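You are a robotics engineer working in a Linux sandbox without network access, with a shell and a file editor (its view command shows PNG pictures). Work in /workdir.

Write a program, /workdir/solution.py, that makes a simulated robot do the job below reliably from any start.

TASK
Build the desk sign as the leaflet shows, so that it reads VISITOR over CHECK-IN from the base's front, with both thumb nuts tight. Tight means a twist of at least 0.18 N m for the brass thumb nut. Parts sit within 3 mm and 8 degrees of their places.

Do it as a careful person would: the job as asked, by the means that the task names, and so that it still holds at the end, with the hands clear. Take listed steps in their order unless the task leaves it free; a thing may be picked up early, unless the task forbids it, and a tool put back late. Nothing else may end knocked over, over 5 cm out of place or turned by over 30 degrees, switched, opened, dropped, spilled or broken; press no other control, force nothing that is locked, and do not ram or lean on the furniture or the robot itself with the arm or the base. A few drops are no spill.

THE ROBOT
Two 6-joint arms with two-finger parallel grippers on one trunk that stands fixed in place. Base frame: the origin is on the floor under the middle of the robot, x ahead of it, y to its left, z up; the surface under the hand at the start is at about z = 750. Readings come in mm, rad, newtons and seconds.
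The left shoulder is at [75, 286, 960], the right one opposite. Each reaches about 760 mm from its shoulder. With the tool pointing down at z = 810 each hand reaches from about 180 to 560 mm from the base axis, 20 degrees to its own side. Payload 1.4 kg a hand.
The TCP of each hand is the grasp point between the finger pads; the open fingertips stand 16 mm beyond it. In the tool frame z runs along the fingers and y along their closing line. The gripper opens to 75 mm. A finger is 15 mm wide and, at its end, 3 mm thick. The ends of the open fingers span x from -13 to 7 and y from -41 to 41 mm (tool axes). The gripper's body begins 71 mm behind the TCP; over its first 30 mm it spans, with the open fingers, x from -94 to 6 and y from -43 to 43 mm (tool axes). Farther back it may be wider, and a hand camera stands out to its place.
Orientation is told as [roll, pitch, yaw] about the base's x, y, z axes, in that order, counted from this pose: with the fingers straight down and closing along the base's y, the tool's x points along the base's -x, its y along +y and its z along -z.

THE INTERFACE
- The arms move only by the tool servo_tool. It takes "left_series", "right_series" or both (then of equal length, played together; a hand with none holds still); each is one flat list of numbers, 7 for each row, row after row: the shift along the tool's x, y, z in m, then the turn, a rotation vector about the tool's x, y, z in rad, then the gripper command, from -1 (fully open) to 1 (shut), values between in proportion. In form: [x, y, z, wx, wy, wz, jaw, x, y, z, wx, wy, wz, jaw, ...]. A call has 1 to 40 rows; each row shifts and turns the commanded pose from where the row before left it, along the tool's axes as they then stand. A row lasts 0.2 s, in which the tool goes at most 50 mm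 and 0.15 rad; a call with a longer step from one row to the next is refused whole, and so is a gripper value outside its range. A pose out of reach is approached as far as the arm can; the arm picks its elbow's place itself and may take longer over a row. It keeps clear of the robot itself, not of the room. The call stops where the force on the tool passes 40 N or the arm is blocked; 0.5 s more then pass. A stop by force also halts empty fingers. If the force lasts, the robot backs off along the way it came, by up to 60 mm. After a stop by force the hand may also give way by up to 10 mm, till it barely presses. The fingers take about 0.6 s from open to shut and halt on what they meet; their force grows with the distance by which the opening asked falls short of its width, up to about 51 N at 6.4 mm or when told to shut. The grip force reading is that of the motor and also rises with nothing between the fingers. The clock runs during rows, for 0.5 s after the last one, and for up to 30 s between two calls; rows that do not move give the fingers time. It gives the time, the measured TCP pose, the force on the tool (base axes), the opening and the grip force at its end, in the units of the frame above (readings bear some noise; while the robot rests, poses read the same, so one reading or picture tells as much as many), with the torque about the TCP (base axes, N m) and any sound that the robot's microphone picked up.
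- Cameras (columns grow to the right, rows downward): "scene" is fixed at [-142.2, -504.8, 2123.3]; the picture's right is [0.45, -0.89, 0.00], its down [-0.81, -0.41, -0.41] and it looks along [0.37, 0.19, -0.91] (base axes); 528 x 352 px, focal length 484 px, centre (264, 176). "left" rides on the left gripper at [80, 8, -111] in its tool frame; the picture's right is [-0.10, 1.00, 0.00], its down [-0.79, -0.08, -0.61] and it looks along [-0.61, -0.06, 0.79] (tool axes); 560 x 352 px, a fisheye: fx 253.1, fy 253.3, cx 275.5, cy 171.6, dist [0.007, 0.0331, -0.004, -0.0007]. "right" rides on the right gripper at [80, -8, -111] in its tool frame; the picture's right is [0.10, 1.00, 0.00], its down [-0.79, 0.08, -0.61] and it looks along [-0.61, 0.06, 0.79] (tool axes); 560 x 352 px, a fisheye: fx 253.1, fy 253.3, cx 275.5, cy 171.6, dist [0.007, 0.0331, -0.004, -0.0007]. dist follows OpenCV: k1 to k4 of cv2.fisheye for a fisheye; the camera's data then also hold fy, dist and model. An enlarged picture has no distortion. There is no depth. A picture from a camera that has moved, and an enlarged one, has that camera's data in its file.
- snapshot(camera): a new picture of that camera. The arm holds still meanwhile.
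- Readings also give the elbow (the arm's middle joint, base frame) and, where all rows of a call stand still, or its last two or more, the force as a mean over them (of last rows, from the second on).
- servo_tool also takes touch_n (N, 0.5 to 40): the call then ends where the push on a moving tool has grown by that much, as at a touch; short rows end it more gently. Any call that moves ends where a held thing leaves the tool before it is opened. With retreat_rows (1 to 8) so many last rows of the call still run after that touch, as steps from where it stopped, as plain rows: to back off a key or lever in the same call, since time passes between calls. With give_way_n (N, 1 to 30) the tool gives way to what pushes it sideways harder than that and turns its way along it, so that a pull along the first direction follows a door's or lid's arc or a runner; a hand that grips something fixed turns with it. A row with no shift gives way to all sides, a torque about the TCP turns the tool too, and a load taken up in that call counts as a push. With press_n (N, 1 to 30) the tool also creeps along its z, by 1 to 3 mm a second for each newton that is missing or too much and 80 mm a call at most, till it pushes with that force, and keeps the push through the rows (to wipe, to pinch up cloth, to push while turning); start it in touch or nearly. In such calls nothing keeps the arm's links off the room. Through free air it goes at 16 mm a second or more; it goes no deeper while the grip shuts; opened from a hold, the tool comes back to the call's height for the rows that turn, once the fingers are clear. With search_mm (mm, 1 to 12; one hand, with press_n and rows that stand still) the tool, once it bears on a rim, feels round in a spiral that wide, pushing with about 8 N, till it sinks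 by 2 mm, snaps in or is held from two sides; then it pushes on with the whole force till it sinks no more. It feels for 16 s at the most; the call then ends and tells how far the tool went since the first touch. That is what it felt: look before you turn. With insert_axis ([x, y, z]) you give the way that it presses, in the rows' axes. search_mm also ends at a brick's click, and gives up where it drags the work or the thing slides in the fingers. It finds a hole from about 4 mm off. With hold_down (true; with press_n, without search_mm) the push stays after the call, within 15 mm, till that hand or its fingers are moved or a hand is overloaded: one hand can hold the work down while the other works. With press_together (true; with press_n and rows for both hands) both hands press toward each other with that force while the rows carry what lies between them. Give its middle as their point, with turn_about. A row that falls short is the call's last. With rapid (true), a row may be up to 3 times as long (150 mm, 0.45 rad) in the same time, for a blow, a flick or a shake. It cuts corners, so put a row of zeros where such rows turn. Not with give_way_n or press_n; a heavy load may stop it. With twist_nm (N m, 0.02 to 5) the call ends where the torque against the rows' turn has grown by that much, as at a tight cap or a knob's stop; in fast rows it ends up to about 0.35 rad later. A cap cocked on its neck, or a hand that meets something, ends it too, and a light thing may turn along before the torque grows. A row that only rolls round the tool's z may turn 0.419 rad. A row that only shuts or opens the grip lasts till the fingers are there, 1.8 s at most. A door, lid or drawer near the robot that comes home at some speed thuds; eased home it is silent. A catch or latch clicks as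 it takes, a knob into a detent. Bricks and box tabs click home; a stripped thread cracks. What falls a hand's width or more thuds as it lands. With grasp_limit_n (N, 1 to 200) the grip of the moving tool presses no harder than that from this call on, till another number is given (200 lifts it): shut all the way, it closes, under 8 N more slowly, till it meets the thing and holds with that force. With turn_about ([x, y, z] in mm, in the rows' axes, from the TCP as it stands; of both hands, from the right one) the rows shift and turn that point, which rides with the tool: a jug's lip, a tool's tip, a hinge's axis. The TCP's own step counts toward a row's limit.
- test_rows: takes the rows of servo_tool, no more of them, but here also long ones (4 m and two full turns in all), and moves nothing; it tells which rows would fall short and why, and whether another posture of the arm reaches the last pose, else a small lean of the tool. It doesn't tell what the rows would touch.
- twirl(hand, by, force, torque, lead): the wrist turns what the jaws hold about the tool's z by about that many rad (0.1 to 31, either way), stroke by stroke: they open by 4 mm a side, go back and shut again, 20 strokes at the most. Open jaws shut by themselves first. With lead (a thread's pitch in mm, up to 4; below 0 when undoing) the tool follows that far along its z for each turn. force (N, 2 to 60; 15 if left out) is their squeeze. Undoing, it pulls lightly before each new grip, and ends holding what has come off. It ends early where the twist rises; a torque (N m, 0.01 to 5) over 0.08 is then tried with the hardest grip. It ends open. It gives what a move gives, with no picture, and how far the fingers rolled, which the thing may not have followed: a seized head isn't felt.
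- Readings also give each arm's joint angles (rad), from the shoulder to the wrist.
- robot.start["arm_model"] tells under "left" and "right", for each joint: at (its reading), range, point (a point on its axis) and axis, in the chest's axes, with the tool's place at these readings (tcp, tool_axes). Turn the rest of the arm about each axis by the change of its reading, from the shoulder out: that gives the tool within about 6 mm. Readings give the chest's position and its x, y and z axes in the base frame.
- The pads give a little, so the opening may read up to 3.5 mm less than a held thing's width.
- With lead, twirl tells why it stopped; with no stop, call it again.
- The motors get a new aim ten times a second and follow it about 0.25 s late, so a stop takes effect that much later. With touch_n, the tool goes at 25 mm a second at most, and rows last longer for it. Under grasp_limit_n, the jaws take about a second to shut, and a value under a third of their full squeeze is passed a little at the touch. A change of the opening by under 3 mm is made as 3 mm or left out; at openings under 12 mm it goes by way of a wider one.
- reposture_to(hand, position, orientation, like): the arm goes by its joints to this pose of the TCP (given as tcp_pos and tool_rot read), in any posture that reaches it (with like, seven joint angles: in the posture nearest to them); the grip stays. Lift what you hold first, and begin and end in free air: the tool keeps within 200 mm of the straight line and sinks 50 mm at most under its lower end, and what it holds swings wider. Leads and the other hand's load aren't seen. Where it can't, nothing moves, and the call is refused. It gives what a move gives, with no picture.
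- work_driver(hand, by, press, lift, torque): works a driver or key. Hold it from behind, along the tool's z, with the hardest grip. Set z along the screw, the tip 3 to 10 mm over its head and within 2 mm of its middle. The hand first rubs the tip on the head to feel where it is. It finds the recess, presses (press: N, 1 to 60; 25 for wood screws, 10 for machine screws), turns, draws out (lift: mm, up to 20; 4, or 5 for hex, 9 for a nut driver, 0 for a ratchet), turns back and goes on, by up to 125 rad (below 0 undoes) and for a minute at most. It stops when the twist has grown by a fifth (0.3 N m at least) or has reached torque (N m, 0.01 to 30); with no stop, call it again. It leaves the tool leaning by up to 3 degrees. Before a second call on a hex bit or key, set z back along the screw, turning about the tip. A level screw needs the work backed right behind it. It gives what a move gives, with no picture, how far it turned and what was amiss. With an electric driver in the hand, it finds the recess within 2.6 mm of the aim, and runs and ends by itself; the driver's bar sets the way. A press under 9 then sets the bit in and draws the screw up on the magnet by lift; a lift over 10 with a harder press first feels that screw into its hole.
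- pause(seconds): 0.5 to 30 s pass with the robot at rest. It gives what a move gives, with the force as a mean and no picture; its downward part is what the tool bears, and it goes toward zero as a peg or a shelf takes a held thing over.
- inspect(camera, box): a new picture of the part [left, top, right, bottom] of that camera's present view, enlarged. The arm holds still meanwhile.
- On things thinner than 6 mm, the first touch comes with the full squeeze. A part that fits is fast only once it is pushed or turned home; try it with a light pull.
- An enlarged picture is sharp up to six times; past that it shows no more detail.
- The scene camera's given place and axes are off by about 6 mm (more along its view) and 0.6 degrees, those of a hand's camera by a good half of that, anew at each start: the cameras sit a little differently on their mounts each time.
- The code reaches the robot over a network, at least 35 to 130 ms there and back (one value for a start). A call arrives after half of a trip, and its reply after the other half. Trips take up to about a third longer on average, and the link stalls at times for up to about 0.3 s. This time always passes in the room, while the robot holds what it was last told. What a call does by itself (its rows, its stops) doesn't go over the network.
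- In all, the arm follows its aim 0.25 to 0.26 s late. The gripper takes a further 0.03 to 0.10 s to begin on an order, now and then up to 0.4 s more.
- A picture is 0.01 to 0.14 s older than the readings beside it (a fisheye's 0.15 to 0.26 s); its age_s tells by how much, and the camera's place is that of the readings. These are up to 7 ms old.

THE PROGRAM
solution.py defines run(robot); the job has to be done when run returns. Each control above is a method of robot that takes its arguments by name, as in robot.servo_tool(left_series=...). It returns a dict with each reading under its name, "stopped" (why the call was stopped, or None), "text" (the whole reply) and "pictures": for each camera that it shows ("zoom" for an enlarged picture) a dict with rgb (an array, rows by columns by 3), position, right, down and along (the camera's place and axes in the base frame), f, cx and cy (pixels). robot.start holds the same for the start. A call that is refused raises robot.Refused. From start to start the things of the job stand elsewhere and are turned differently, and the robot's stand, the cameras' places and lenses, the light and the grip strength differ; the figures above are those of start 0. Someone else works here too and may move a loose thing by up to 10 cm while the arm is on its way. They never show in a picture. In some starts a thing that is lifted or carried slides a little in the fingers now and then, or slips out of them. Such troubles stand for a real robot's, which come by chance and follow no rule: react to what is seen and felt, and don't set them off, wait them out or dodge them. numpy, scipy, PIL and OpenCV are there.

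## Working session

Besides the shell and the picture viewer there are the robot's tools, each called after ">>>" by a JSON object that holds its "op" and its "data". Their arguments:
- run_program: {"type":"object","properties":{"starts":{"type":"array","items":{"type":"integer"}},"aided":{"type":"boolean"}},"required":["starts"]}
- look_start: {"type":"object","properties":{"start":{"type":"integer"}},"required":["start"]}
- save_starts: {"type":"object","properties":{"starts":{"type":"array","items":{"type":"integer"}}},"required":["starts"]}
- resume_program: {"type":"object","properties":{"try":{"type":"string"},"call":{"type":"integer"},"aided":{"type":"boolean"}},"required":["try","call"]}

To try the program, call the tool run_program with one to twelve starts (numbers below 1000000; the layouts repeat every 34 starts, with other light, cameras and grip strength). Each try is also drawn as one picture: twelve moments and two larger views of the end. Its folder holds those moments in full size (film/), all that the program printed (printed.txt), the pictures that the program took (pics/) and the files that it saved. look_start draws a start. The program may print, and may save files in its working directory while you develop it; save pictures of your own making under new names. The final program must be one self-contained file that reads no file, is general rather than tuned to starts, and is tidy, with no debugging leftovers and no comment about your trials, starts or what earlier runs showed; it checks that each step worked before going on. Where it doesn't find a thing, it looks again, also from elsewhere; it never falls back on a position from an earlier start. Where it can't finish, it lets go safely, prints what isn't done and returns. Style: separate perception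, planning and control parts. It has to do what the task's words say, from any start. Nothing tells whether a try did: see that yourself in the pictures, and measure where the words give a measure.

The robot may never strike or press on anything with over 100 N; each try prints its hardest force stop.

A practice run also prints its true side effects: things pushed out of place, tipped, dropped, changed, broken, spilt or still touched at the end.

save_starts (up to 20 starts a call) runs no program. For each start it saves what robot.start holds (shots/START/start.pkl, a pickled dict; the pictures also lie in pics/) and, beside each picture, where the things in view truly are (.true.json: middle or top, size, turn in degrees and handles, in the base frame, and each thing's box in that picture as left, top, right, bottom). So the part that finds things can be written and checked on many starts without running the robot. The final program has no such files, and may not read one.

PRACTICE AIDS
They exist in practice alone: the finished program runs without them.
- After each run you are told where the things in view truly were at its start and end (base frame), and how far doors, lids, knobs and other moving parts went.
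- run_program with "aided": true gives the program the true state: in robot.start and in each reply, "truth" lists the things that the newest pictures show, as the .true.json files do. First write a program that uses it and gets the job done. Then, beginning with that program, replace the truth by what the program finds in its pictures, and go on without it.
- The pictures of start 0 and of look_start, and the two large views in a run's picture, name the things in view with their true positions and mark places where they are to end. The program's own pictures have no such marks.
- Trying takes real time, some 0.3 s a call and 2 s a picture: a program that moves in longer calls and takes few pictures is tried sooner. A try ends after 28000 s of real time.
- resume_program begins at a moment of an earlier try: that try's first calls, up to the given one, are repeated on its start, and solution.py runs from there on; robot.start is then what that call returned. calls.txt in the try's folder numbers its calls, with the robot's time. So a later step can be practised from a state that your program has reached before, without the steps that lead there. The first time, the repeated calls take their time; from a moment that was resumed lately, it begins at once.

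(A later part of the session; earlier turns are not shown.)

```bash
cd /workdir && grep -n "TROUBLE\|DRAG\|ERROR\|REPLY" runs/047_start289/log.txt | cut -c1-220; ls runs/047_start289 | head -30; tail -80 runs/047_start289/log.txt | cut -c1-220
```

```text
551: 1964.3 #922   REPLY t: 1964.3 | left_tcp_pos: [196.8, 520.6, 992.7] | left_tool_rot: [0.014, -0.018, 0.977] | left_wrist_force: [-0.1, 0.1, -0.3] | left_mean force: [-0.05, -0.1, -0.16] | left_moment: [-0.02, 0.02, 
552: 1966.3 #923   REPLY t: 1966.3 | left_tcp_pos: [196.8, 520.6, 992.7] | left_tool_rot: [0.014, -0.018, 0.977] | left_wrist_force: [-0.4, 0.1, 0.4] | left_mean force: [0.33, 0.35, -0.18] | left_moment: [-0.02, 0.0, 0.0
562: 2015.4 #940 TROUBLE the nut is not on its post Nut@[359   1 893] < regrip run_down run tighten_nut work run
571: 2193.3 #1036 TROUBLE a thumb nut is not found None < start_nut work run <module> _run_code _run_module_as_main
577: 2284.1 #1085 TROUBLE a thumb nut is not found None < start_nut work run <module> _run_code _run_module_as_main
589: 2343.9 #1106 TROUBLE the nut is not on its post Nut@[359   1 893] < regrip run_down run tighten_nut work run
598: 2528.2 #1202 TROUBLE a thumb nut is not found None < start_nut work run <module> _run_code _run_module_as_main
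604: 2623.3 #1251 TROUBLE a thumb nut is not found None < start_nut work run <module> _run_code _run_module_as_main
616: 2682.4 #1271 TROUBLE the nut is not on its post Nut@[359   1 893] < regrip run_down run tighten_nut work run
625: 2864.2 #1367 TROUBLE a thumb nut is not found None < start_nut work run <module> _run_code _run_module_as_main
637: 2922.8 #1388 TROUBLE the nut is not on its post Nut@[359   1 893] < regrip run_down run tighten_nut work run
646: 3100.4 #1484 TROUBLE a thumb nut is not found None < start_nut work run <module> _run_code _run_module_as_main
652: 3190.3 #1533 TROUBLE a thumb nut is not found None < start_nut work run <module> _run_code _run_module_as_main
658: 3280.5 #1582 TROUBLE a thumb nut is not found None < start_nut work run <module> _run_code _run_module_as_main
664: 3370.8 #1631 TROUBLE a thumb nut is not found None < start_nut work run <module> _run_code _run_module_as_main
670: 3458.7 #1680 TROUBLE a thumb nut is not found None < start_nut work run <module> _run_code _run_module_as_main
676: 3546.0 #1729 TROUBLE a thumb nut is not found None < start_nut work run <module> _run_code _run_module_as_main
682: 3631.8 #1778 TROUBLE a thumb nut is not found None < start_nut work run <module> _run_code _run_module_as_main
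688: 3714.6 #1827 TROUBLE a thumb nut is not found None < start_nut work run <module> _run_code _run_module_as_main
calls.txt
d0084_hand.jpg
d0096_confirm.jpg
d0121_confirm.jpg
d0138_confirm.jpg
d0163_confirm.jpg
d0257_hand.jpg
d0317_hand.jpg
d0339_hand.jpg
d0341_hand.jpg
d0360_hand.jpg
d0364_hand.jpg
d0368_hand.jpg
d0416_rise.jpg
d0418_rise.jpg
d0488_hand.jpg
d0490_hand.jpg
d0505_hand.jpg
d0602_confirm.jpg
d0614_hand.jpg
d0618_hand.jpg
d0626_sits.jpg
d0651_confirm.jpg
d0706_rise.jpg
d0708_rise.jpg
d0855_rise.jpg
d0912_hand.jpg
film
film.png
job0046.pkl
 2653.0 #1261   turn 124.7 (aim 125.2) M 0.09 gap 51.4 at [-1.8 -3.6 10.8]
 2655.4 #1262   turn 93.2 (aim 93.2) M 0.04 gap 51.4 at [-1.6 -1.5 11.7]
 2657.8 #1263   turn 61.0 (aim 61.2) M 0.05 gap 51.4 at [-1.8 -1.5 12. ]
 2660.6 #1264   turn 28.8 (aim 29.2) M 0.1 gap 51.4 at [ 2.9  0.7 12.5]
 2663.0 #1265   turn -3.0 (aim -2.8) M 0.05 gap 51.4 at [ 2.1 -0.6  3.6]
 2665.3 #1266   turn -35.1 (aim -34.8) M 0.08 gap 51.4 at [ 0.4 -1.2  3.8]
 2668.1 #1267   turn -66.8 (aim -66.8) M 0.06 gap 51.4 at [ 2.1 -0.9  4.4]
 2682.4 #1271 TROUBLE the nut is not on its post Nut@[359   1 893] < regrip run_down run tighten_nut work run
 2682.4 #1271 STEP recover
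 2688.8 #1275  search Nut [359.02   0.75 893.5 ]
 2688.8 #1275  survey
 2775.5 #1321  now []
 2775.5 #1321 STEP start_nut (0.0, 152.0)
 2775.5 #1321  search Nut None
 2775.5 #1321  survey
 2864.2 #1367  now ['Nut@[ 358 -302  888]']
 2864.2 #1367 TROUBLE a thumb nut is not found None < start_nut work run <module> _run_code _run_module_as_main
 2864.2 #1367 STEP recover
 2877.2 #1370 STEP start_nut (0.0, 152.0)
 2877.2 #1370 STEP tighten_nut (0.0, 152.0)
 2882.4 #1373   as_seen fit 0.47 guide 1 [ 0.1 -1.   1.4  0.1]
 2892.6 #1378   turn 125.3 (aim 125.2) M 0.04 gap 51.0 at [-0.3 -1.   7.3]
 2895.2 #1379   turn 93.4 (aim 93.2) M 0.09 gap 51.0 at [ 0.  -0.9  7.3]
 2897.8 #1380   turn 61.3 (aim 61.2) M 0.09 gap 51.0 at [ 0.4 -0.2  7.9]
 2900.8 #1381   turn 29.3 (aim 29.2) M 0.08 gap 51.0 at [-0.9 -1.2  5.1]
 2903.4 #1382   turn -2.9 (aim -2.8) M 0.05 gap 51.0 at [2.6 1.1 2.4]
 2906.0 #1383   turn -34.9 (aim -34.8) M 0.06 gap 51.0 at [-1.1 -2.4  1.5]
 2908.9 #1384   turn -67.3 (aim -66.8) M 0.06 gap 51.0 at [-0.8 -3.9  2. ]
 2922.8 #1388 TROUBLE the nut is not on its post Nut@[359   1 893] < regrip run_down run tighten_nut work run
 2922.8 #1388 STEP recover
 2929.6 #1392  search Nut [359.02   0.75 893.5 ]
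 2929.6 #1392  survey
 3015.4 #1438  now []
 3015.4 #1438 STEP start_nut (0.0, 152.0)
 3015.4 #1438  search Nut None
 3015.4 #1438  survey
 3100.4 #1484  now []
 3100.4 #1484 TROUBLE a thumb nut is not found None < start_nut work run <module> _run_code _run_module_as_main
 3100.4 #1484 STEP recover
 3114.7 #1487 STEP start_nut (0.0, 152.0)
 3114.7 #1487  search Nut None
 3114.7 #1487  survey
 3190.3 #1533  now []
 3190.3 #1533 TROUBLE a thumb nut is not found None < start_nut work run <module> _run_code _run_module_as_main
 3190.3 #1533 STEP recover
 3202.2 #1536 STEP start_nut (0.0, 152.0)
 3202.2 #1536  search Nut None
 3202.2 #1536  survey
 3280.5 #1582  now []
 3280.5 #1582 TROUBLE a thumb nut is not found None < start_nut work run <module> _run_code _run_module_as_main
 3280.5 #1582 STEP recover
 3294.9 #1585 STEP start_nut (0.0, 152.0)
 3294.9 #1585  search Nut None
 3294.9 #1585  survey
 3370.8 #1631  now []
 3370.8 #1631 TROUBLE a thumb nut is not found None < start_nut work run <module> _run_code _run_module_as_main
 3370.8 #1631 STEP recover
 3381.0 #1634 STEP start_nut (0.0, 152.0)
 3381.0 #1634  search Nut None
 3381.0 #1634  survey
 3458.7 #1680  now []
 3458.7 #1680 TROUBLE a thumb nut is not found None < start_nut work run <module> _run_code _run_module_as_main
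 3458.7 #1680 STEP recover
 3471.5 #1683 STEP start_nut (0.0, 152.0)
 3471.5 #1683  search Nut None
 3471.5 #1683  survey
 3546.0 #1729  now []
 3546.0 #1729 TROUBLE a thumb nut is not found None < start_nut work run <module> _run_code _run_module_as_main
 3546.0 #1729 STEP recover
 3555.1 #1732 STEP start_nut (0.0, 152.0)
 3555.1 #1732  search Nut None
 3555.1 #1732  survey
 3631.8 #1778  now []
 3631.8 #1778 TROUBLE a thumb nut is not found None < start_nut work run <module> _run_code _run_module_as_main
 3631.8 #1778 STEP recover
 3640.5 #1781 STEP start_nut (0.0, 152.0)
 3640.5 #1781  search Nut None
 3640.5 #1781  survey
 3714.6 #1827  now []
 3714.6 #1827 TROUBLE a thumb nut is not found None < start_nut work run <module> _run_code _run_module_as_main
```

View /workdir/runs/047_start289/film.png

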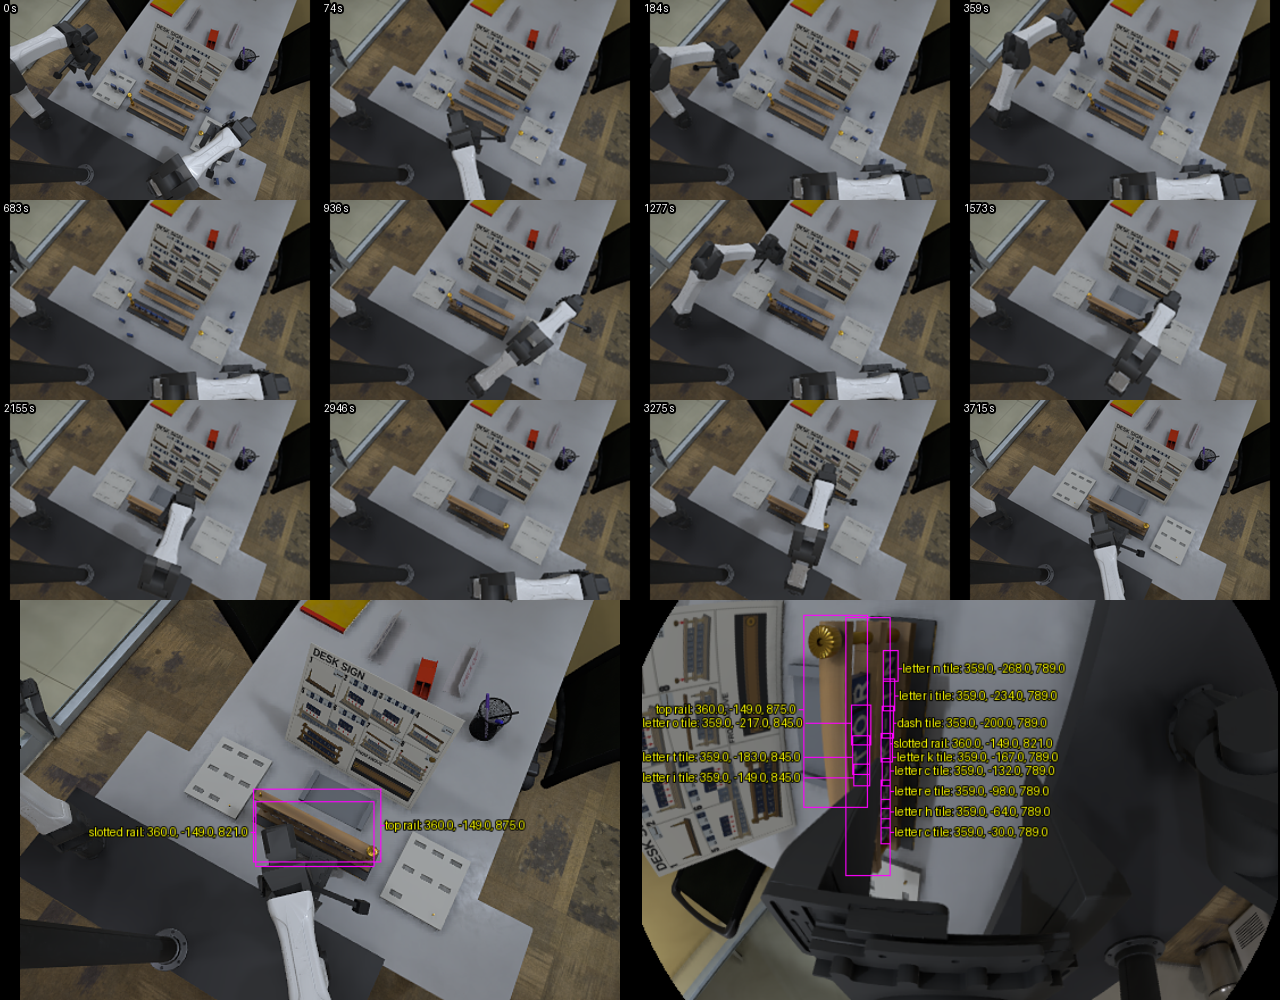

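```bash
cd /workdir && cat src/95_job.py
```

```text
# ======================================================================================
# The job
# ======================================================================================

class Job(Worker):
    """The leaflet's steps. Each is checked; it is due until it has passed, and again if the
    part that it built in turns out not to be there."""

    MOST_TROUBLES, CLEARING = 15, "making room"

    def __init__(self, robot):
        super().__init__(robot)
        self.passed, self.troubles = {}, Counter()
        self.steps = [("finding the parts", self.get_bearings), (self.CLEARING, self.clear_site),
                      *self.row_steps(LOWER_ROW, "lower"), ("the slotted rail", self.put_rail, True),
                      *self.row_steps(UPPER_ROW, "upper"), ("the top rail", self.put_rail, False)]
        for side, post in zip(("right", "left"), Base.posts):
            self.steps += [(f"starting the {side} nut", self.start_nut, post),
                           (f"tightening the {side} nut", self.tighten_nut, post)]

    def row_steps(self, row, name):
        return [(f"tile {letter} in slot {index + 1} of the {name} row", self.put_tile, row, index)
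                for index, letter in enumerate(row)]

    def steps_due(self):
        return [step for step in self.steps
                if step[0] not in self.passed or self.passed[step[0]] not in [None, *self.scene.built]]

    def host_of(self, row):
        return next(thing for thing in [self.scene.base, *self.scene.built] if getattr(thing, "row", "") == row)

    def tiles_in(self, host):
        seats = np.array([Slot(host, index).seat[:3, 3] for index in range(len(host.row))])
        return [thing for thing in self.scene.built if np.linalg.norm(seats - thing.place, axis=1).min() < 5]

    def clear_site(self):
        """Move the tiles and nuts that the sign would shut in, unless that keeps failing."""
        if self.troubles[self.CLEARING] >= 4:
            return
        for thing in self.scene.neighbours(self.scene.base):
            if not settled(thing.pose)[1]:
                self.study(thing)
            if is_shut_in(thing, self.scene, self.arms):
                self.handle(thing, shunned=[self.scene.base])

    def tile_with(self, letter, goal):
        """A loose tile with this letter; tiles that can't be read where they lie are moved."""
        def effort(tile):
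            return np.linalg.norm(tile.place - self.scene.base.place)

        for _ in range(8):
            if not any(tile.letter == letter for tile in self.scene.all_loose(Tile)):
                self.read_letters(self.scene.all_loose(Tile))
            found, unread = ([t for t in self.scene.all_loose(Tile) if t.letter == k] for k in (letter, None))
            if found:
                return min(found, key=effort)
            if unread:
                tile = min(unread, key=effort)
                self.study(tile)
                self.read_letters([tile])
                if tile.letter is None:
                    self.advance(tile, goal, direct=False)
            elif self.scene.lacks(Tile):
                self.search(Tile)
            else:
                for tile in self.scene.all_loose(Tile):
                    tile.letter = None
        raise Trouble(f"no tile {letter} is found")

    def put_tile(self, row, index):
        host, hand = self.host_of(row), self.hands["right"]
        slots = [Slot(host, index, side) for side in (-1, 1)]
        for tile in self.tiles_in(host):
            if (tile.place - slots[0].seat[:3, 3]) @ host.pose[:3, 1] < 0:
                self.scene.loosen(tile)
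        obstacles = Obstacles(self.scene.things(*self.scene.all_loose(Tile), *self.scene.in_the_way()))

        @functools.lru_cache(maxsize=None)
        def goal(arm, grasp):
            return min(slot.cost(arm, grasp, obstacles) for slot in slots) if arm is hand.arm else np.inf

        tile = self.tile_with(row[index], goal)
        self.fetch(tile, goal)
        seating = Seating(hand, host, index, self.scene)
        self.reach(hand, seating.tool(Seating.HIGH))
        seating.run()
        self.scene.build_in(tile, Slot(host, index).seat)
        hand.release()
        self.check_tiles([tile], host)
        self.trust(tile)
        return tile

    def check_tiles(self, tiles, host):
        """See from the front that these tiles show their letters and sit in their slots."""
        used, doubts = {tile: [] for tile in tiles}, Counter()
        while used:
            hand, shown = self.look_at([face_target(tile, eyes) for tile, eyes in used.items() if doubts[tile] < 5])
            if not shown:
                tile = next(iter(used))
                raise Trouble(f"tile {tile.letter} doesn't sit in its slot", tile)
            for tile, *_ in shown:
                picture = hand.zoom(transform(tile.pose, box_corners((-20, -40, -34), (20, 40, 24))))
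                used[tile].append(picture.eye)
                sits = self.scene.sits(tile, host, picture)
                doubts[tile] += 1 if sits is None else 2
                if sits:
                    del used[tile]

    def put_rail(self, slotted):
        """Check the row of tiles once more, and cover it."""
        hand, base = self.hands["right"], self.scene.base
        if not any(rail.slotted == slotted for rail in self.scene.all_loose(Rail)):
            self.search(Rail)
            raise Trouble("a rail is not found")
        host = self.host_of(LOWER_ROW if slotted else UPPER_ROW)
        self.check_tiles(self.tiles_in(host), host)
        rail = next(rail for rail in self.scene.all_loose(Rail) if rail.slotted == slotted)
        seat = base.pose @ shift(0, 0, rail.seat)
        obstacles = Obstacles(self.scene.things(rail, *self.scene.in_the_way()))

        def goal(arm, grasp):
            return rail_cost(arm, grasp, rail, base, obstacles) if arm is hand.arm else np.inf

        if np.abs(rail.corners - transform(seat, rail.solids[0].corners)).max() > 2.5:
            self.fetch(rail, goal)
            mounting = Mounting(hand, self.scene)
            self.reach(hand, mounting.beside(15))
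            mounting.run()
            hand.release()
        self.scene.build_in(rail, seat)
        if not all(self.is_down(rail, np.array([*post, rail.height]), post) for post in Base.posts):
            raise Trouble("the rail doesn't sit on its seat", rail)
        self.trust(rail)
        return rail

    def is_down(self, thing, point, post):
        """Whether a point of a part on a post is seen at its place, in one of a few views."""
        base, eyes = self.scene.base, []
        points = transform(base.pose, box_corners((-20, -20, 10), (20, 20, 150)) + (*post, 0))
        ahead = transform(thing.pose, point) - 22 * base.pose[:3, 0]
        for _ in range(3):
            hand, _ = self.look_at([Target(thing, ahead[None], -base.pose[:3, 0], (0.35, 1.0), eyes, 12 * DEG)])
            picture = hand.zoom(points)
            eyes.append(picture.eye)
            if abs(self.scene.rise(thing, point, base, picture)) < 2.5:
                return True
        return False

    def start_nut(self, post):
        tip = transform(self.scene.base.pose, (*post, POST_TIP))
        if not self.scene.all_loose(Nut):
            self.search(Nut)
            raise Trouble("a thumb nut is not found")
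        nut = min(self.scene.all_loose(Nut), key=lambda nut: np.linalg.norm(nut.place - tip))
        if not self.scene.on_posts(nut):
            hand = self.fetch(nut, functools.lru_cache(maxsize=None)(functools.partial(nut_cost, tip=tip)))
            threading = Threading(hand, post, self.scene)
            self.reach(hand, threading.tool(NUT_HOVER, threading.yaws[0]))
            threading.run()
            hand.release()
        self.scene.build_in(nut, self.scene.base.pose @ shift(*post, POST_TIP))
        self.trust(nut)
        return nut

    def tighten_nut(self, post):
        seat = self.scene.base.pose @ shift(*post, NUT_SEAT)
        nut = min(self.scene.built, key=lambda thing: np.linalg.norm(thing.place - seat[:3, 3]))
        screwing = max((Screwing(hand, post, self.scene, nut) for hand in self.hands.values()),
                       key=lambda screwing: len(screwing.yaws) + 3 * (screwing.hand is self.active))
        screwing.hand.aim_gap(screwing.OPEN)
        self.reach(screwing.hand, screwing.above())
        screwing.run()
        screwing.hand.release()
        nut.pose = seat
        if not self.is_down(nut, np.zeros(3), post):
            raise Trouble("the nut doesn't sit on the rail")

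    def work(self):
        """Do the steps that are due; gives the trouble at which it gives up, if any."""
        shaken = False
        while self.steps_due():
            name, action, *arguments = self.steps_due()[0]
            try:
                if shaken and self.scene is not None:
                    self.recover()
                else:
                    self.passed[name] = action(*arguments)
                    self.tried = Tried([], [])
                shaken = False
            except Exception as trouble:
                self.troubles[name] += 1
                if self.troubles[name] >= self.MOST_TROUBLES:
                    return trouble
                bumped = isinstance(trouble, Bump) and self.scene and self.scene.base
                self.doubtful += filter(None, [getattr(trouble, "thing", None), bumped])
                shaken = True
        return None

    def leave(self):
        """Let go of what is held and take both hands out of the way."""
        for hand in (self.active, *self.hands.values()):
            try:
                if hand.held is not None:
                    self.free_hand()
                self.park(hand)
            except Exception as trouble:
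                print(f"The {hand.side} hand stays where it is: {trouble}.")


def run(robot):
    job = Job(robot)
    trouble = job.work()
    job.leave()
    if trouble is None:
        print("The sign reads VISITOR over CHECK-IN, and both thumb nuts are tight.")
    else:
        print(f"Not done ({trouble}):", "; ".join(step[0] for step in job.steps_due()))
```

```bash
cd /workdir && cat src/85_skills.py
```

```text
# ======================================================================================
# Control: fitting the parts
# ======================================================================================

NO_FORCE = np.zeros(3)


class Seating:
    """Puts the held tile into a slot. Its leading corner goes in where there is room, is
    pushed into the slot's corner, and stays there while the tile is raised upright."""

    HIGH, OVER = (4.0, 7.0, 50.0), (3.2, 4.0)

    def __init__(self, hand, host, index, scene):
        self.hand, self.host, self.scene = hand, host, scene
        self.tries = {Slot(host, index, side): 0 for side in (-1, 1)}
        self.choose_side()

    def choose_side(self):
        """Lean to the side that has failed less often, or else to the handier one."""
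        obstacles = Obstacles(self.scene.things(self.hand.held))
        costs = {slot: slot.cost(self.hand.arm, self.hand.grasp, obstacles, 0.0) + 50 * count
                 for slot, count in self.tries.items()}
        self.slot = min(costs, key=costs.get)
        if np.isinf(costs[self.slot]):
            raise Trouble("the tile has turned in the fingers")

    def tool(self, place, lean=1.0, swing=0.0):
        return self.slot.leaning(place, lean, swing) @ inverse(self.hand.grip)

    def felt(self):
        return self.slot.place_of(self.hand.tool @ self.hand.grip)

    def push(self, *stages, pace=4.0):
        """Stages are the force toward the corner, the leading corner's place, lean and swing."""
        self.hand.push([(self.tool(*pose), -self.slot.direction(force)) for force, *pose in stages],
                       transform(self.hand.grip, self.slot.lead), pace)

    def measure(self):
        around = transform(self.host.pose, self.slot.rim + box_corners((-24, -60, 0), (24, 16, 0)))
        picture = self.hand.measure([self.scene.base], around)
        self.slot.host = self.scene.as_seen(self.host, picture)
        return picture

    def touch_down(self):
        """Set the tile on the rim. A picture tells least along its line of sight, so the tile
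        is taken to be where, on that line, it touches."""
        self.hand.line(self.tool((*self.OVER, 12)), pace=10)
        self.hand.line(self.tool((*self.OVER, 3)), pace=4)
        self.hand.trim(self.tool((*self.OVER, 3)), 1.8, 1)
        self.push((NO_FORCE, (*self.OVER, -4.5), 1.0), pace=3)
        eye, pose = self.measure().eye, self.hand.held.pose
        poses = [shift(*step * unit(transform(pose, self.slot.lead) - eye)) @ pose
                 for step in np.arange(-5, 5, 0.1)]
        places = np.array([self.slot.place_of(pose) for pose in poses])
        depths = ((SLOT_SIZE - places[:, :2]) * np.tan([TILT_ACROSS, TILT_ALONG])).min(1)
        touching = places[:, 2] < -depths * np.all(places[:, :2] > 0, axis=1)
        if touching.any() and not touching[0]:
            self.hand.grip = inverse(self.hand.tool) @ poses[touching.argmax()]

    def slide_in(self):
        """Whether the tile goes down to the slot's floor."""
        if np.abs(self.felt() - (*self.OVER, -2)).max() > 7:
            return False
        corner = (0.4, 0.2, min(self.felt()[2], -1.8) - 0.3)
        self.push(((3, 3, 4), corner, 1.0))
        if np.any(self.felt()[:2] > (1.6, 1.4)):
            self.push(((4.5, 4.5, 3), corner, 1.0))
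        if np.any(self.felt()[:2] < (-3.5, -4.5)):
            return False
        self.push(((2.3, 2.3, 4), (0.7, 0.3, -4.5), 0.8), ((1.7, 1.7, 5.5), (0.5, 0.3, -6), 0.55),
                  ((1.5, 1.5, 7), (0.3, 0.2, -7), 0.3), pace=5)
        if self.felt()[2] > -5.5:
            self.push(*(((0, 0.5, 6), (0.6, 0.3, -7), 0.3, swing * DEG) for swing in (3, -3, 0)), pace=2.5)
        if self.felt()[2] > -4.5:
            return False
        self.push(((0, 0, 5), (0.5, 0.5, -7), 0.0), pace=6)
        return self.felt()[2] < -5.5

    def run(self):
        for _ in range(4):
            self.measure()
            side = self.slot.side
            self.choose_side()
            if self.slot.side != side:
                self.hand.line(self.tool(self.HIGH))
                self.measure()
            self.touch_down()
            if self.slide_in():
                return
            self.tries[self.slot] += 1
            self.hand.relax()
            self.hand.line(raised(self.hand.tool, 18), pace=6)
            self.hand.line(self.tool(self.HIGH))
        raise Trouble("the tile doesn't go into its slot")


class Mounting:
    """Puts the held rail over the posts: at each step of theirs first the hole near the hand,
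    then the far one."""

    def __init__(self, hand, scene):
        self.hand, self.scene, self.base = hand, scene, scene.base

    def tool(self, near, far, offset=(0, 0), swing=0.0):
        """The tool's pose with the holes at these heights."""
        axes = rot_z(swing / (2 * POST_Y)) @ rot_x((far - near) / (2 * POST_Y))
        hole = frame(axes, (offset[0], offset[1] - POST_Y, near))
        return self.base.pose @ hole @ shift(0, POST_Y, 0) @ inverse(self.hand.grip)

    def beside(self, height):
        return self.tool(POST_TIP + height, POST_TIP + height + 2, (-30, 0))

    def felt(self):
        """The places of the near hole and of the far one, from the feet of their posts."""
        holes = np.c_[Base.posts, (0, 0)]
        return transform(inverse(self.base.pose) @ self.hand.tool @ self.hand.grip, holes) - holes

    def push(self, tools, force=NO_FORCE):
        self.hand.push([(tool, self.base.pose[:3, :3] @ force) for tool in tools],
                       transform(self.hand.grip, (0, -60, 0)), 3)

    def near_drops(self, level):
        """Whether the near hole goes over the step that ends at this height. The rail slopes, so
        that the step's rim dips into the hole and guides it while the rail is drawn along."""
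        slope = 24 if level == POST_TIP else 13
        for aside in (0, 1.2, -1.2, 2.4, -2.4):
            def tool(height, along):
                return self.tool(level + height, level + height + slope, (aside, along))

            self.hand.line(tool(4, -1.5), pace=8)
            self.hand.trim(tool(4, -1.5))
            self.push([tool(-5, -1.5)])
            for along, force in ((1.0, (0, 2.5, -1)), (-1.0, (0, -2.5, -1))):
                if self.felt()[0, 2] > level - 2.5:
                    self.push([tool(-5, along)], force)
            if self.felt()[0, 2] < level - 2.5:
                return True
            self.hand.relax()
        return False

    def far_drops(self, level):
        """Whether the far hole goes over that step too, as it is swung to and fro."""
        self.push([self.tool(level - 6, level + 7), self.tool(level - 6, level - 9)])
        for width, along in ((8, 0), (12, 1), (15, -1)):
            self.push([self.tool(level - 6, level - 9, (0, along), swing) for swing in (width, -width, 0)])
            if self.felt()[1, 2] < level - 8.5:
                break
        return self.felt()[1, 2] < level - 4 and abs(self.felt()[1, 0]) < 10

    def lift_off(self):
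        """Level the rail and draw it off the posts."""
        self.hand.relax()
        level = self.felt()[:, 2].max()
        self.hand.line(self.tool(level, level), self.tool(POST_TIP + 12, POST_TIP + 14), pace=6)

    def run(self):
        seat = self.hand.held.seat
        for _ in range(3):
            self.hand.line(self.beside(10))
            self.base = self.scene.as_seen(self.scene.base, self.hand.measure([]))
            if all(self.near_drops(top) and self.far_drops(top) for _, top in POST_STEPS[::-1] if top > seat):
                self.hand.line(self.tool(seat + 1, seat + 1), pace=6)
                self.push([self.tool(seat - 1, seat - 1)], -2 * UP)
                if np.all(self.felt()[:, 2] - seat < (5, 6)):
                    return
            self.lift_off()
        raise Trouble("the rail doesn't go over the posts")


class AtPost:
    """Work at the tip of one post."""

    def __init__(self, hand, post, scene):
        self.hand, self.post, self.scene = hand, post, scene
        self.tip = transform(scene.base.pose, (*post, POST_TIP))

    @property
    def shank(self):
        return self.tip + box_corners((-9, -9, -85), (9, 9, 0))

    def find_tip(self, picture):
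        self.tip = transform(self.scene.as_seen(self.scene.base, picture).pose, (*self.post, POST_TIP))


class Threading(AtPost):
    """Puts the held thumb nut on a post and gives it its first turn."""

    @property
    def yaws(self):
        if not np.isfinite(nut_cost(self.hand.arm, self.hand.grasp, self.tip, least=8)):
            raise Trouble("the nut has turned in the fingers")
        return starting_yaws(self.hand.arm, self.tip, self.hand.grasp.tool)

    def tool(self, height, yaw):
        """The tool's pose with the nut's collar that high over the post's tip."""
        return frame(rot_z(yaw), self.tip + (height - NUT_COLLAR[1]) * UP) @ inverse(self.hand.grip)

    def felt(self):
        """The nut's collar from the post's tip."""
        return transform(self.hand.tool @ self.hand.grip, NUT_COLLAR[1] * UP) - self.tip

    def push(self, height, yaws, force, pace):
        self.hand.push([(self.tool(height, yaw), -force * UP) for yaw in yaws], self.hand.grip[:3, 3], pace)

    def run(self):
        hand = self.hand
        for _ in range(4):
            hand.line(self.tool(NUT_HOVER, self.yaws[0]))
            self.find_tip(hand.measure([], self.shank))
            yaws = self.yaws
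            hand.line(self.tool(3, yaws[0]), pace=4)
            hand.trim(self.tool(3, yaws[0]), 0.7, 4)
            self.push(-6, yaws[:1], 0, 3)
            self.push(-9, yaws[:1], 2, 3)
            self.push(self.felt()[2] - 0.5, yaws, 3, FAST)
            if self.felt()[2] < -3 and np.linalg.norm(self.felt()[:2]) < 5:
                return
            hand.relax()
            hand.line(self.tool(3, yaws[-1]), pace=4)
            hand.follow([hand.posture_for(self.tool(3, yaw)) for yaw in yaws[::-1]], dwell=0)
        raise Trouble("the nut doesn't go on its post")


class Screwing(AtPost):
    """Screws a started thumb nut down, stroke by stroke, and tightens it."""

    OPEN, LIGHT_SQUEEZE, WHOLE_WAY = 50.0, 22.0, 9 * 2 * np.pi
    SEATING_TWIST, TIGHT_TWIST, FULL_TWIST = 0.08, 0.24, 0.3  # N m; the task asks for 0.18
    TIGHTENING_LEAD = 3.4 * DEG

    def __init__(self, hand, post, scene, nut):
        super().__init__(hand, post, scene)
        self.nut, self.hold = nut, turning_tool(hand.arm, self.tip)
        self.yaws = stroke_yaws(hand.arm, self.tip, self.hold, TURNING_HEIGHTS)
        self.friction = 0.0

    def tool(self, yaw):
        return frame(rot_z(yaw), self.tip + (NUT_SEAT - POST_TIP) * UP) @ self.hold

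    def above(self):
        """A pose over the nut from which the fingers can come down around it."""
        for yaw in self.yaws:
            if distance := leeway(self.hand.arm, self.tool(yaw), backed, APPROACHES[1:]):
                return backed(self.tool(yaw), distance)
        raise Trouble("the nut is out of reach")

    @property
    def yaw(self):
        middle = self.yaws.mean()
        return middle + heading(rot_z(-middle) @ -self.hand.tool[:3, 0])

    @property
    def twist(self):
        """The torque that the nut bears."""
        return self.hand.twist - self.friction

    def go_back(self, yaw):
        """Let the nut go and turn the open fingers to a yaw."""
        self.hand.open(self.OPEN)
        self.hand.relax()
        yaws = np.linspace(self.yaw, yaw, int(abs(yaw - self.yaw) / (8 * DEG)) + 2)
        self.hand.follow([self.hand.posture_for(self.tool(yaw)) for yaw in yaws], dwell=0)

    def regrip(self, yaw, squeeze):
        self.go_back(yaw)
        self.hand.shut(squeeze)
        if abs(self.hand.gap - 2 * NUT_HEAD[0]) > 4:
            raise Trouble("the nut is not on its post", self.nut)

    def turn(self, yaws):
        self.hand.push([(self.tool(yaw), -UP) for yaw in yaws], np.zeros(3), FAST)

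    def feel_friction(self):
        """The twist that is read in a stroke with open fingers."""
        self.go_back(self.yaws[0])
        twists = []
        for part in np.array_split(self.yaws[1:], 7):
            self.turn(part)
            twists.append(self.hand.twist)
        return np.mean(twists)

    def run_down(self):
        """One stroke with a grip that slips at a light twist; whether the nut met the rail. Then
        the twist grows, or the fingers roll off the nut's middle."""
        self.regrip(self.yaws[0], self.LIGHT_SQUEEZE)
        for part in np.array_split(self.yaws[1:], 4):
            try:
                self.turn(part)
            except Slip:
                return True
            aside = np.linalg.norm(difference(self.tool(self.yaw), self.hand.tool)[3:5])
            if self.twist > self.SEATING_TWIST or aside > 7 or self.hand.gap < 2 * NUT_HEAD[0] - 2:
                return True
        return False

    def tighten(self):
        """Turn on with the full grip; whether the nut has borne a twist that makes it tight. The
        wrist's command leads the nut by a fixed angle, which bounds the twist."""
        self.regrip(self.yaws[len(self.yaws) // 4], 200)
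        twists = [0.0] * 4
        while np.mean(twists[-4:]) < self.FULL_TWIST and len(twists) < 50 and self.yaw > self.yaws[-2]:
            self.turn([self.yaw - self.TIGHTENING_LEAD])
            twists.append(self.twist)
            if len(twists) > 16 and np.mean(twists[-4:]) < self.SEATING_TWIST / 2:
                break
        return np.mean(twists[-4:]) > self.TIGHT_TWIST

    def run(self):
        self.find_tip(self.hand.look())
        self.hand.line(self.tool(self.yaw), pace=8)
        self.friction = self.feel_friction()
        strokes = int(self.WHOLE_WAY / np.ptp(self.yaws))
        for stroke in range(2 * strokes):
            if (self.run_down() or stroke >= strokes) and self.tighten():
                return
        raise Trouble("the nut doesn't get tight")
```

```bash
cd /workdir && sed -n 505,600p runs/047_start289/log.txt | cut -c1-260; ls runs/047_start289 | tail -30; ls runs/047_start289/pics | tail -5; ls runs/047_start289/film
```

```text
 1739.2 #822   turn -111.6 (aim -112.6) M 0.08 gap 24.6 at [0.4 0.1 8.2]
 1755.8 #827   turn 56.2 (aim 55.4) M 0.05 gap 25.1 at [ 1.3  0.9 10.1]
 1759.0 #828   turn -0.0 (aim -0.6) M 0.06 gap 25.1 at [ 1.5 -0.4 10. ]
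 1762.3 #829   turn -55.4 (aim -56.6) M 0.09 gap 25.1 at [ 1.  -1.   9.4]
 1766.2 #830   turn -111.8 (aim -112.6) M 0.11 gap 25.1 at [-0.2 -1.2  9.4]
 1783.3 #836   turn 56.1 (aim 55.4) M 0.08 gap 24.6 at [1.1 0.3 8.7]
 1786.7 #837   turn -0.0 (aim -0.6) M 0.06 gap 24.6 at [ 0.9 -0.6  8.6]
 1789.9 #838   turn -54.8 (aim -56.6) M 0.26 gap 24.6 at [ 0.8 -1.   8.4]
 1789.9 #838  tighten 0.06
 1800.3 #843   turn 54.1 (aim 52.2) M 0.32 gap 24.8 at [ 0.5 -0.6 10. ]
 1802.0 #844   turn 52.6 (aim 50.7) M 0.28 gap 24.8 at [ 0.4 -0.8 10. ]
 1803.8 #845   turn 51.2 (aim 49.2) M 0.35 gap 24.8 at [ 0.4 -0.8  9.9]
 1805.6 #846   turn 49.7 (aim 47.8) M 0.32 gap 24.8 at [ 0.3 -0.8 10. ]
 1807.4 #847   turn 48.8 (aim 46.3) M 0.34 gap 24.8 at [ 0.2 -0.9 10. ]
 1809.2 #848   turn 47.8 (aim 45.4) M 0.39 gap 24.8 at [ 0.3 -0.6 10. ]
 1811.0 #849   turn 46.8 (aim 44.4) M 0.4 gap 24.8 at [ 0.3 -0.7 10. ]
 1812.7 #850   turn 45.8 (aim 43.4) M 0.41 gap 24.8 at [ 0.3 -0.5  9.9]
 1812.7 #850  tight True
 1820.6 #855   as_seen fit 0.82 guide 1 [ 0.  -0.1  1.2 -1.1]
 1820.6 #855   rise Nut@[ 359 -303  888] 0.5 fit 0.80
 1820.6 #855 STEP start_nut (0.0, 152.0)
 1834.1 #861   study Nut@[404  49 759] [403.2  50.  757.8] z[0. 0. 1.] yaw13 -> [403.9  48.9 758.5] z[-0.07  0.    1.  ] yaw-169 fit 0.80
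 1834.1 #861  pick right Nut@[404  49 759] [403.9  48.9 758.5] z[ 0.   -0.07  1.  ] yaw101 w25 z[ 0.  0. -1.] tip[ 0.  0. -1.] c1.0
 1846.5 #864   confirm Nut@[404  50 759] fit 0.76 [ 0.   0.   0.  -0.2  1.2  0.3] OK 1
 1858.1 #872   in hand fit 0.72 (tool axes) [-0.1 -0.2 -0.  -1.3 -0.1  0.7]
 1858.1 #872   held gap 24.5
 1865.5 #875   in hand fit 0.76 (tool axes) [-0.1 -0.9 -0.  -0.3 -0.4 -1.1]
 1865.5 #875   as_seen fit 0.55 guide 1 [ 0.1 -0.5  1.  -0.5]
 1875.6 #880   thread [0.1 0.4 3.1] gap 24.4 M 0.08 1
 1877.6 #881   thread [0.1 0.5 2.6] gap 24.4 M 0.04 1
 1881.8 #882   thread [1.3 2.4 2.2] gap 24.4 M 0.11 10
 1890.0 #887   in hand fit 0.78 (tool axes) [ 0.1 -0.6  0.   0.5 -0.1 -0.8]
 1890.0 #887   as_seen fit 0.75 guide 1 [-0.1 -0.1 -0.5 -0.1]
 1899.7 #892   thread [-0.2  0.6  3.4] gap 24.4 M 0.08 1
 1901.8 #893   thread [0.2 0.4 2.8] gap 24.4 M 0.06 1
 1905.8 #894   thread [-0.2  2.3  3.2] gap 24.4 M 0.06 9
 1913.6 #899   in hand fit 0.78 (tool axes) [ 0.1 -0.7  0.  -0.1 -0.  -0. ]
 1913.6 #899   as_seen fit 0.50 guide 1 [-0.4 -2.2  0.3 -0.4]
 1925.3 #905   thread [-0.1  1.1  3.5] gap 24.4 M 0.06 1
 1927.5 #906   thread [-0.1  1.3  3. ] gap 24.4 M 0.04 1
 1931.7 #907   thread [1.3 3.  2.8] gap 24.4 M 0.11 9
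 1939.6 #912   in hand fit 0.60 (tool axes) [ 0.1  6.7 -0.   5.6  1.2 11.4]
 1939.6 #912   as_seen fit 0.34 guide 1 [ 0.2 -0.7 -0.5  0.1]
 1950.5 #917   thread [-1.  -0.6 -4.2] gap 22.2 M 0.0 1
 1952.2 #918   thread [-2.  -2.5 -7.5] gap 22.2 M 0.03 1
 1962.3 #920   thread [-1.7  0.3 -7.7] gap 22.1 M 0.1 29
 1964.3 #922   REPLY t: 1964.3 | left_tcp_pos: [196.8, 520.6, 992.7] | left_tool_rot: [0.014, -0.018, 0.977] | left_wrist_force: [-0.1, 0.1, -0.3] | left_mean force: [-0.05, -0.1, -0.16] | left_moment: [-0.02, 0.02, 0.02] | left_finger_gap: 30.4 | left_grasp_f
 1966.3 #923   REPLY t: 1966.3 | left_tcp_pos: [196.8, 520.6, 992.7] | left_tool_rot: [0.014, -0.018, 0.977] | left_wrist_force: [-0.4, 0.1, 0.4] | left_mean force: [0.33, 0.35, -0.18] | left_moment: [-0.02, 0.0, 0.02] | left_finger_gap: 30.4 | left_grasp_forc
 1966.3 #923 STEP tighten_nut (0.0, 152.0)
 1973.9 #925   as_seen fit 0.49 guide 1 [ 0.1 -0.9  1.   0.1]
 1984.3 #930   turn 125.7 (aim 125.2) M 0.1 gap 50.2 at [-2.4  1.   4.7]
 1986.9 #931   turn 93.6 (aim 93.2) M 0.07 gap 50.2 at [-0.1  1.7  4.5]
 1989.5 #932   turn 61.5 (aim 61.2) M 0.08 gap 50.2 at [1.7 2.  5.7]
 1992.7 #933   turn 29.5 (aim 29.2) M 0.05 gap 50.2 at [1.6 1.7 5.9]
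 1995.5 #934   turn -2.5 (aim -2.8) M 0.1 gap 50.2 at [ 0.5 -1.2  2.6]
 1998.1 #935   turn -34.3 (aim -34.8) M 0.07 gap 50.2 at [ 0.5 -1.5  3.3]
 2001.1 #936   turn -66.3 (aim -66.8) M 0.06 gap 50.2 at [-0.3 -2.1  3.7]
 2015.4 #940 TROUBLE the nut is not on its post Nut@[359   1 893] < regrip run_down run tighten_nut work run
 2015.4 #940 STEP recover
 2022.0 #944  search Nut [359.02   0.75 893.5 ]
 2022.0 #944  survey
 2108.9 #990  now []
 2108.9 #990 STEP start_nut (0.0, 152.0)
 2108.9 #990  search Nut None
 2108.9 #990  survey
 2193.3 #1036  now []
 2193.3 #1036 TROUBLE a thumb nut is not found None < start_nut work run <module> _run_code _run_module_as_main
 2193.3 #1036 STEP recover
 2208.3 #1039 STEP start_nut (0.0, 152.0)
 2208.3 #1039  search Nut None
 2208.3 #1039  survey
 2284.1 #1085  now ['Nut@[ 358 -302  887]']
 2284.1 #1085 TROUBLE a thumb nut is not found None < start_nut work run <module> _run_code _run_module_as_main
 2284.1 #1085 STEP recover
 2298.2 #1088 STEP start_nut (0.0, 152.0)
 2298.2 #1088 STEP tighten_nut (0.0, 152.0)
 2303.7 #1091   as_seen fit 0.61 guide 1 [-0.3 -0.2 -0.3  0.1]
 2314.5 #1096   turn 124.9 (aim 125.2) M 0.08 gap 49.6 at [1.1 0.8 8. ]
 2316.9 #1097   turn 92.8 (aim 93.2) M 0.04 gap 49.6 at [ 2.9 -1.   8.3]
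 2319.5 #1098   turn 60.9 (aim 61.2) M 0.04 gap 49.6 at [3.5 1.  8.9]
 2322.3 #1099   turn 28.7 (aim 29.2) M 0.06 gap 49.6 at [ 2.6 -0.2  5.9]
 2324.8 #1100   turn -3.4 (aim -2.8) M 0.03 gap 49.6 at [ 6.1 -3.2  2.1]
 2327.6 #1101   turn -35.3 (aim -34.8) M 0.09 gap 49.6 at [ 3.8 -3.2  2.2]
 2330.2 #1102   turn -67.3 (aim -66.8) M 0.04 gap 49.6 at [ 2.6 -1.9  1.3]
 2343.9 #1106 TROUBLE the nut is not on its post Nut@[359   1 893] < regrip run_down run tighten_nut work run
 2343.9 #1106 STEP recover
 2350.5 #1110  search Nut [359.02   0.75 893.5 ]
 2350.5 #1110  survey
 2440.3 #1156  now []
 2440.3 #1156 STEP start_nut (0.0, 152.0)
 2440.3 #1156  search Nut None
 2440.3 #1156  survey
 2528.2 #1202  now []
 2528.2 #1202 TROUBLE a thumb nut is not found None < start_nut work run <module> _run_code _run_module_as_main
 2528.2 #1202 STEP recover
 2544.1 #1205 STEP start_nut (0.0, 152.0)
k0875_hand.pkl
k0887_hand.pkl
k0899_hand.pkl
k0912_hand.pkl
k0944_update.pkl
k0990_update.pkl
k1036_update.pkl
k1085_update.pkl
k1110_update.pkl
k1156_update.pkl
k1202_update.pkl
k1251_update.pkl
k1275_update.pkl
k1321_update.pkl
k1367_update.pkl
k1392_update.pkl
k1438_update.pkl
k1484_update.pkl
k1533_update.pkl
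k1582_update.pkl
k1631_update.pkl
k1680_update.pkl
k1729_update.pkl
k1778_update.pkl
k1827_update.pkl
log.txt
pics
printed.txt
solution.py
survey0.pkl
962_zoom.png
975_zoom.json
975_zoom.png
989_right.json
989_right.png
00_0s.png
01_74s.png
02_184s.png
03_359s.png
04_683s.png
05_936s.png
06_1277s.png
07_1573s.png
08_2155s.png
09_2946s.png
10_3275s.png
11_3715s.png
```

```bash
cd /workdir && cat src/80_hand.py
```

```text
# ======================================================================================
# Control: one hand
# ======================================================================================

HALF_BAND = np.array([0.004, 0.015, 0.015, 0.010, 0.012, 0.011])  # how far each joint stops short
TRIM_GAIN = np.array([1.0, 1.0, 0.7, 0.75, 1.0, 1.0])
STIFFNESS = np.array([80.0, 80.0, 80.0, 10.0, 10.0, 10.0]) * 1000  # N mm per rad
ROW_SHIFT, ROW_TURN, MAX_ROWS, FAST, PAD_GIVE = 45.0, 0.14, 40, 60.0, 1.5
STOPS = {"left the tool": Slip, "force": Bump, "blocked": Bump}


class Hand:
    """Moves one arm. Its joints stop short of their command by a friction band, so each
    command is sent that far beyond its goal; the bands are learned on the way."""

    def __init__(self, robot, side):
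        self.robot, self.side = robot, side
        self.reading = robot.start
        read = self.read_pose()
        self.arm = Arm(side, inverse(read) @ camera_pose(robot.start["pictures"][side]))
        self.command = self.joints
        self.band, self.anchored, self.strain = HALF_BAND.copy(), np.zeros(6), 0.0
        self.jaw, self.white = -1.0, np.zeros(3, np.float32)
        self.lens = Picture(robot.start["pictures"][side], self.arm, self.command, self.gap, self.white)
        self.held, self.grip, self.width = None, None, 0.0

    def read_pose(self):
        axes = Rotation.from_euler("xyz", self.reading[self.side + "_tool_rot"]).as_matrix()
        return frame(axes @ FINGERS_DOWN, self.reading[self.side + "_tcp_pos"])

    @property
    def joints(self):
        return self.arm.backward(self.read_pose())

    @property
    def preload(self):
        return preload_of(self.command, self.joints)

    @property
    def tool(self):
        return self.arm.true_tool(self.joints, self.preload)

    @property
    def gap(self):
        return self.reading[self.side + "_finger_gap"]

    @property
    def twist(self):
        """The torque against a clockwise turn about the vertical, with the joints' friction."""
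        return self.reading[self.side + "_moment"][2]

    @property
    def grasp(self):
        return Grasp(inverse(self.grip), self.width, 0.0)

    @property
    def holds(self):
        return self.held is not None and self.width - 4 < self.gap < self.width + 2.5

    def look(self):
        data = self.robot.snapshot(camera=self.side)["pictures"][self.side]
        return Picture(data, self.arm, self.command, self.gap, self.white)

    def zoom(self, points, least=60.0):
        """An enlarged picture that holds these points."""
        pixels = self.lens.seen_from(self.joints).project(points)
        size = np.array(self.lens.rgb.shape[1::-1])
        half = np.clip(np.ptp(pixels, axis=0).max() / 2 + 8, least / 2, size[1] / 2)
        middle = np.clip((pixels.min(0) + pixels.max(0)) / 2, half, size - half)
        box = np.r_[middle - half, middle + half].round().tolist()
        data = self.robot.inspect(camera=self.side, box=box)["pictures"]["zoom"]
        return Picture(data, self.arm, self.command, self.gap, self.white)

    def send(self, commands, rest=1, **options):
        """Play one row for each joint command, and some rows that stand still."""
        poses = [self.arm.forward(joints) for joints in [self.command, *commands]]
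        steps = [inverse(a) @ b for a, b in zip(poses, poses[1:])] + [np.eye(4)] * rest
        rows = np.array([[*(step[:3, 3] / 1000), *rotation_vector(step), self.jaw] for step in steps])
        for first in range(0, len(rows), MAX_ROWS):
            series = {self.side + "_series": rows[first:first + MAX_ROWS].ravel().tolist()}
            try:
                self.reading = self.robot.servo_tool(**series, **options)
                stopped = self.reading["stopped"] or ("short" in self.reading["text"] and "it fell short")
            except self.robot.Refused as refusal:
                stopped = refusal
            if stopped:
                self.command, self.anchored, self.strain = self.joints, np.zeros(6), 0.0
                kind = next((kind for words, kind in STOPS.items() if words in str(stopped)), Trouble)
                raise kind(f"the {self.side} arm stopped: {stopped}")
        self.command = commands[-1] if len(commands) else self.command

    def _rows_to(self, start, end, pace):
        """Commands from one to another in steps that a row can make."""
        for count in itertools.count(1):
            commands = np.linspace(start, end, count + 1)
            poses = [self.arm.forward(joints) for joints in commands]
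            steps = np.array([difference(a, b) for a, b in zip(poses, poses[1:])])
            turn, move = np.linalg.norm(steps.reshape(-1, 2, 3), axis=2).max(0)
            if turn < ROW_TURN and move < ROW_SHIFT and (np.abs(end - start) * LEVERS).max() < pace * count:
                return list(commands[1:])

    def follow(self, postures, pace=FAST, dwell=1, strains=None, least=0.2):
        """Go through these postures, in a straight line of the joints from each to the next.

        With strains, the commands lie that much farther still, to push on something. In free
        air the joints come to rest a band short of the command; that tells where the command
        is, and how wide the bands are."""
        commands, here, free = [self.command], self.joints, strains is None
        lead, run = self.command - here - self.strain, np.zeros(6)
        for posture, strain in zip(postures, [0.0] * len(postures) if free else strains):
            step = posture - here
            moving = np.abs(step) * LEVERS > np.where(step * lead >= self.band * np.abs(step) / 2, 0, least)
            posture = np.where(moving, posture, here)
            turned = np.where(moving, np.sign(step) * self.band, lead)
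            if np.abs(turned - lead).max() > 0.004:
                commands += self._rows_to(commands[-1], here + turned + self.strain, FAST)
            commands += self._rows_to(commands[-1], posture + turned + strain, pace)
            commands += commands[-1:] * dwell
            run = np.where(moving & (run * step < 0), 0, run) + posture - here
            here, lead, self.strain = posture, turned, strain
        before = self.joints
        self.send(commands[1:], (4 if pace > FAST / 2 else 2) - dwell)
        if free:
            way = np.sign(lead)
            slid = (np.abs(run) > 0.015) | ((self.joints - before) * way * LEVERS > 0.4)
            short = (self.command - self.joints) * way - self.band
            self.band = self.band + 0.15 * np.clip(short, -0.01, 0.01) * (self.anchored == -way)
            self.anchored = np.where(slid, way, 0)
            stuck = np.clip(self.command - self.joints, -self.band, self.band)
            self.command = self.joints + np.where(slid, way * self.band, stuck)

    def posture_for(self, tool):
        """The joints for a true pose, with the backlash of the way there."""
        joints = self.arm.joints_for(tool, self.preload, 0.0)
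        if joints is None:
            raise Trouble("a pose is out of reach")
        moving = np.abs(joints - self.joints) > 0.001
        preload = np.where(moving, np.sign(joints - self.joints), self.preload)
        better = self.arm.joints_for(tool, preload, 0.0)
        return joints if better is None else better

    def line(self, *goals, pace=15.0):
        """Go through true poses in straight lines."""
        postures = []
        for start, goal in zip([self.tool, *goals], goals):
            twist = difference(start, goal)
            count = int(max(np.linalg.norm(twist[3:]) / 14, np.linalg.norm(twist[:3]) / 0.1)) + 1
            postures += [self.posture_for(nudged(start, twist * (k + 1) / count)) for k in range(count)]
        self.follow(postures, pace, dwell=0)

    def push(self, stages, point, pace=4.0):
        """Go through true poses while a point of the tool pushes with a force; stages are
        pairs of a pose and a force."""
        postures = [self.posture_for(tool) for tool, _ in stages]
        strains = [self.arm.point_rates(joints, point) @ force / STIFFNESS
                   for joints, (_, force) in zip(postures, stages)]
        self.follow(postures, pace, dwell=0, strains=strains, least=0.7)

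    def trim(self, goal, within=1.0, tries=5):
        """Bring the tool to a true pose near by; gives the error left. Small steps scatter, so a
        little more error will do after each try."""
        for attempt in range(tries + 1):
            twist = difference(self.tool, goal)
            error = max(np.linalg.norm(twist[3:]), 60 * np.linalg.norm(twist[:3]))
            if error < within * (1 + 0.3 * attempt) or attempt == tries:
                return error
            step = self.posture_for(goal) - self.joints
            miss = np.abs(step) * LEVERS
            self.follow([self.joints + TRIM_GAIN * step * (miss > 0.5 * min(within, miss.max()))], dwell=0)

    def relax(self):
        """Take the push out of the joints."""
        self.send(self._rows_to(self.command, self.joints, FAST), rest=0)
        self.anchored, self.strain = np.zeros(6), 0.0

    def anchor(self):
        """Move every joint a little, upward, to learn where its command is."""
        self.follow([self.joints - 0.03 * np.r_[np.sign(self.joints[0]), 1, 1, np.sign(self.joints[3:])]])

    def aim_gap(self, gap):
        """The fingers go to this gap during the next move."""
        self.jaw = float(np.clip(1 - 2 * gap / MAX_GAP, -1, 1))

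    def open(self, gap):
        self.aim_gap(gap)
        self.send([], rest=2)

    def shut(self, squeeze=200):
        self.aim_gap(0)
        self.send([], rest=2, grasp_limit_n=squeeze)

    def take(self, thing, grasp):
        """Shut on a thing; the pads centre it, and the gap tells whether they have squared it."""
        self.shut()
        grasp = min(grasp, grasp.squared or grasp, key=lambda outcome: abs(outcome.width - PAD_GIVE - self.gap))
        self.held, self.width = thing, grasp.width
        off = inverse(self.tool) @ thing.pose @ grasp.entry
        self.grip = twist_frame(np.r_[rotation_vector(off), off[:3, 3]] * (0, 1, 0, 1, 0, 1)) @ inverse(grasp.tool)
        if not self.holds:
            raise Trouble(f"{thing.name} is not between the fingers")
        thing.pinched = np.abs(grasp.tool[:3, 1]).argmax()

    def find_held(self, others, *points):
        """A picture of the held thing and of these points, and the grip that it shows; other
        things may hide a part of it."""
        thing = self.held
        if not self.holds:
            raise Trouble(f"{thing.name} is no longer between the fingers")
        thing.pose = self.tool @ self.grip
        picture = self.look() if isinstance(thing, Rail) else self.zoom(np.concatenate([thing.corners, *points]), 130)
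        return picture, find_in_hand(thing, self.grip, picture, others)

    def measure(self, others, *points):
        """Correct the grip by such a picture; gives the picture."""
        picture, self.grip = self.find_held(others, *points)
        return picture

    def release(self):
        """Open gently and draw the fingers back."""
        self.relax()
        if self.jaw == 1:
            self.open(self.gap + 18)
        if self.held is not None:
            self.held.pinched = None
        self.held = None
        self.withdraw()

    def lift(self):
        self.line(raised(self.tool, leeway(self.arm, self.tool, raised, (*LIFTS, 10))))

    def withdraw(self):
        """Go back along the fingers, or else upward, as far as the arm can."""
        tool = self.tool
        for move, distances in ((backed, APPROACHES), (raised, LIFTS), (backed, (20, 10))):
            if distance := leeway(self.arm, tool, move, distances):
                return self.line(move(tool, distance), pace=20)
```

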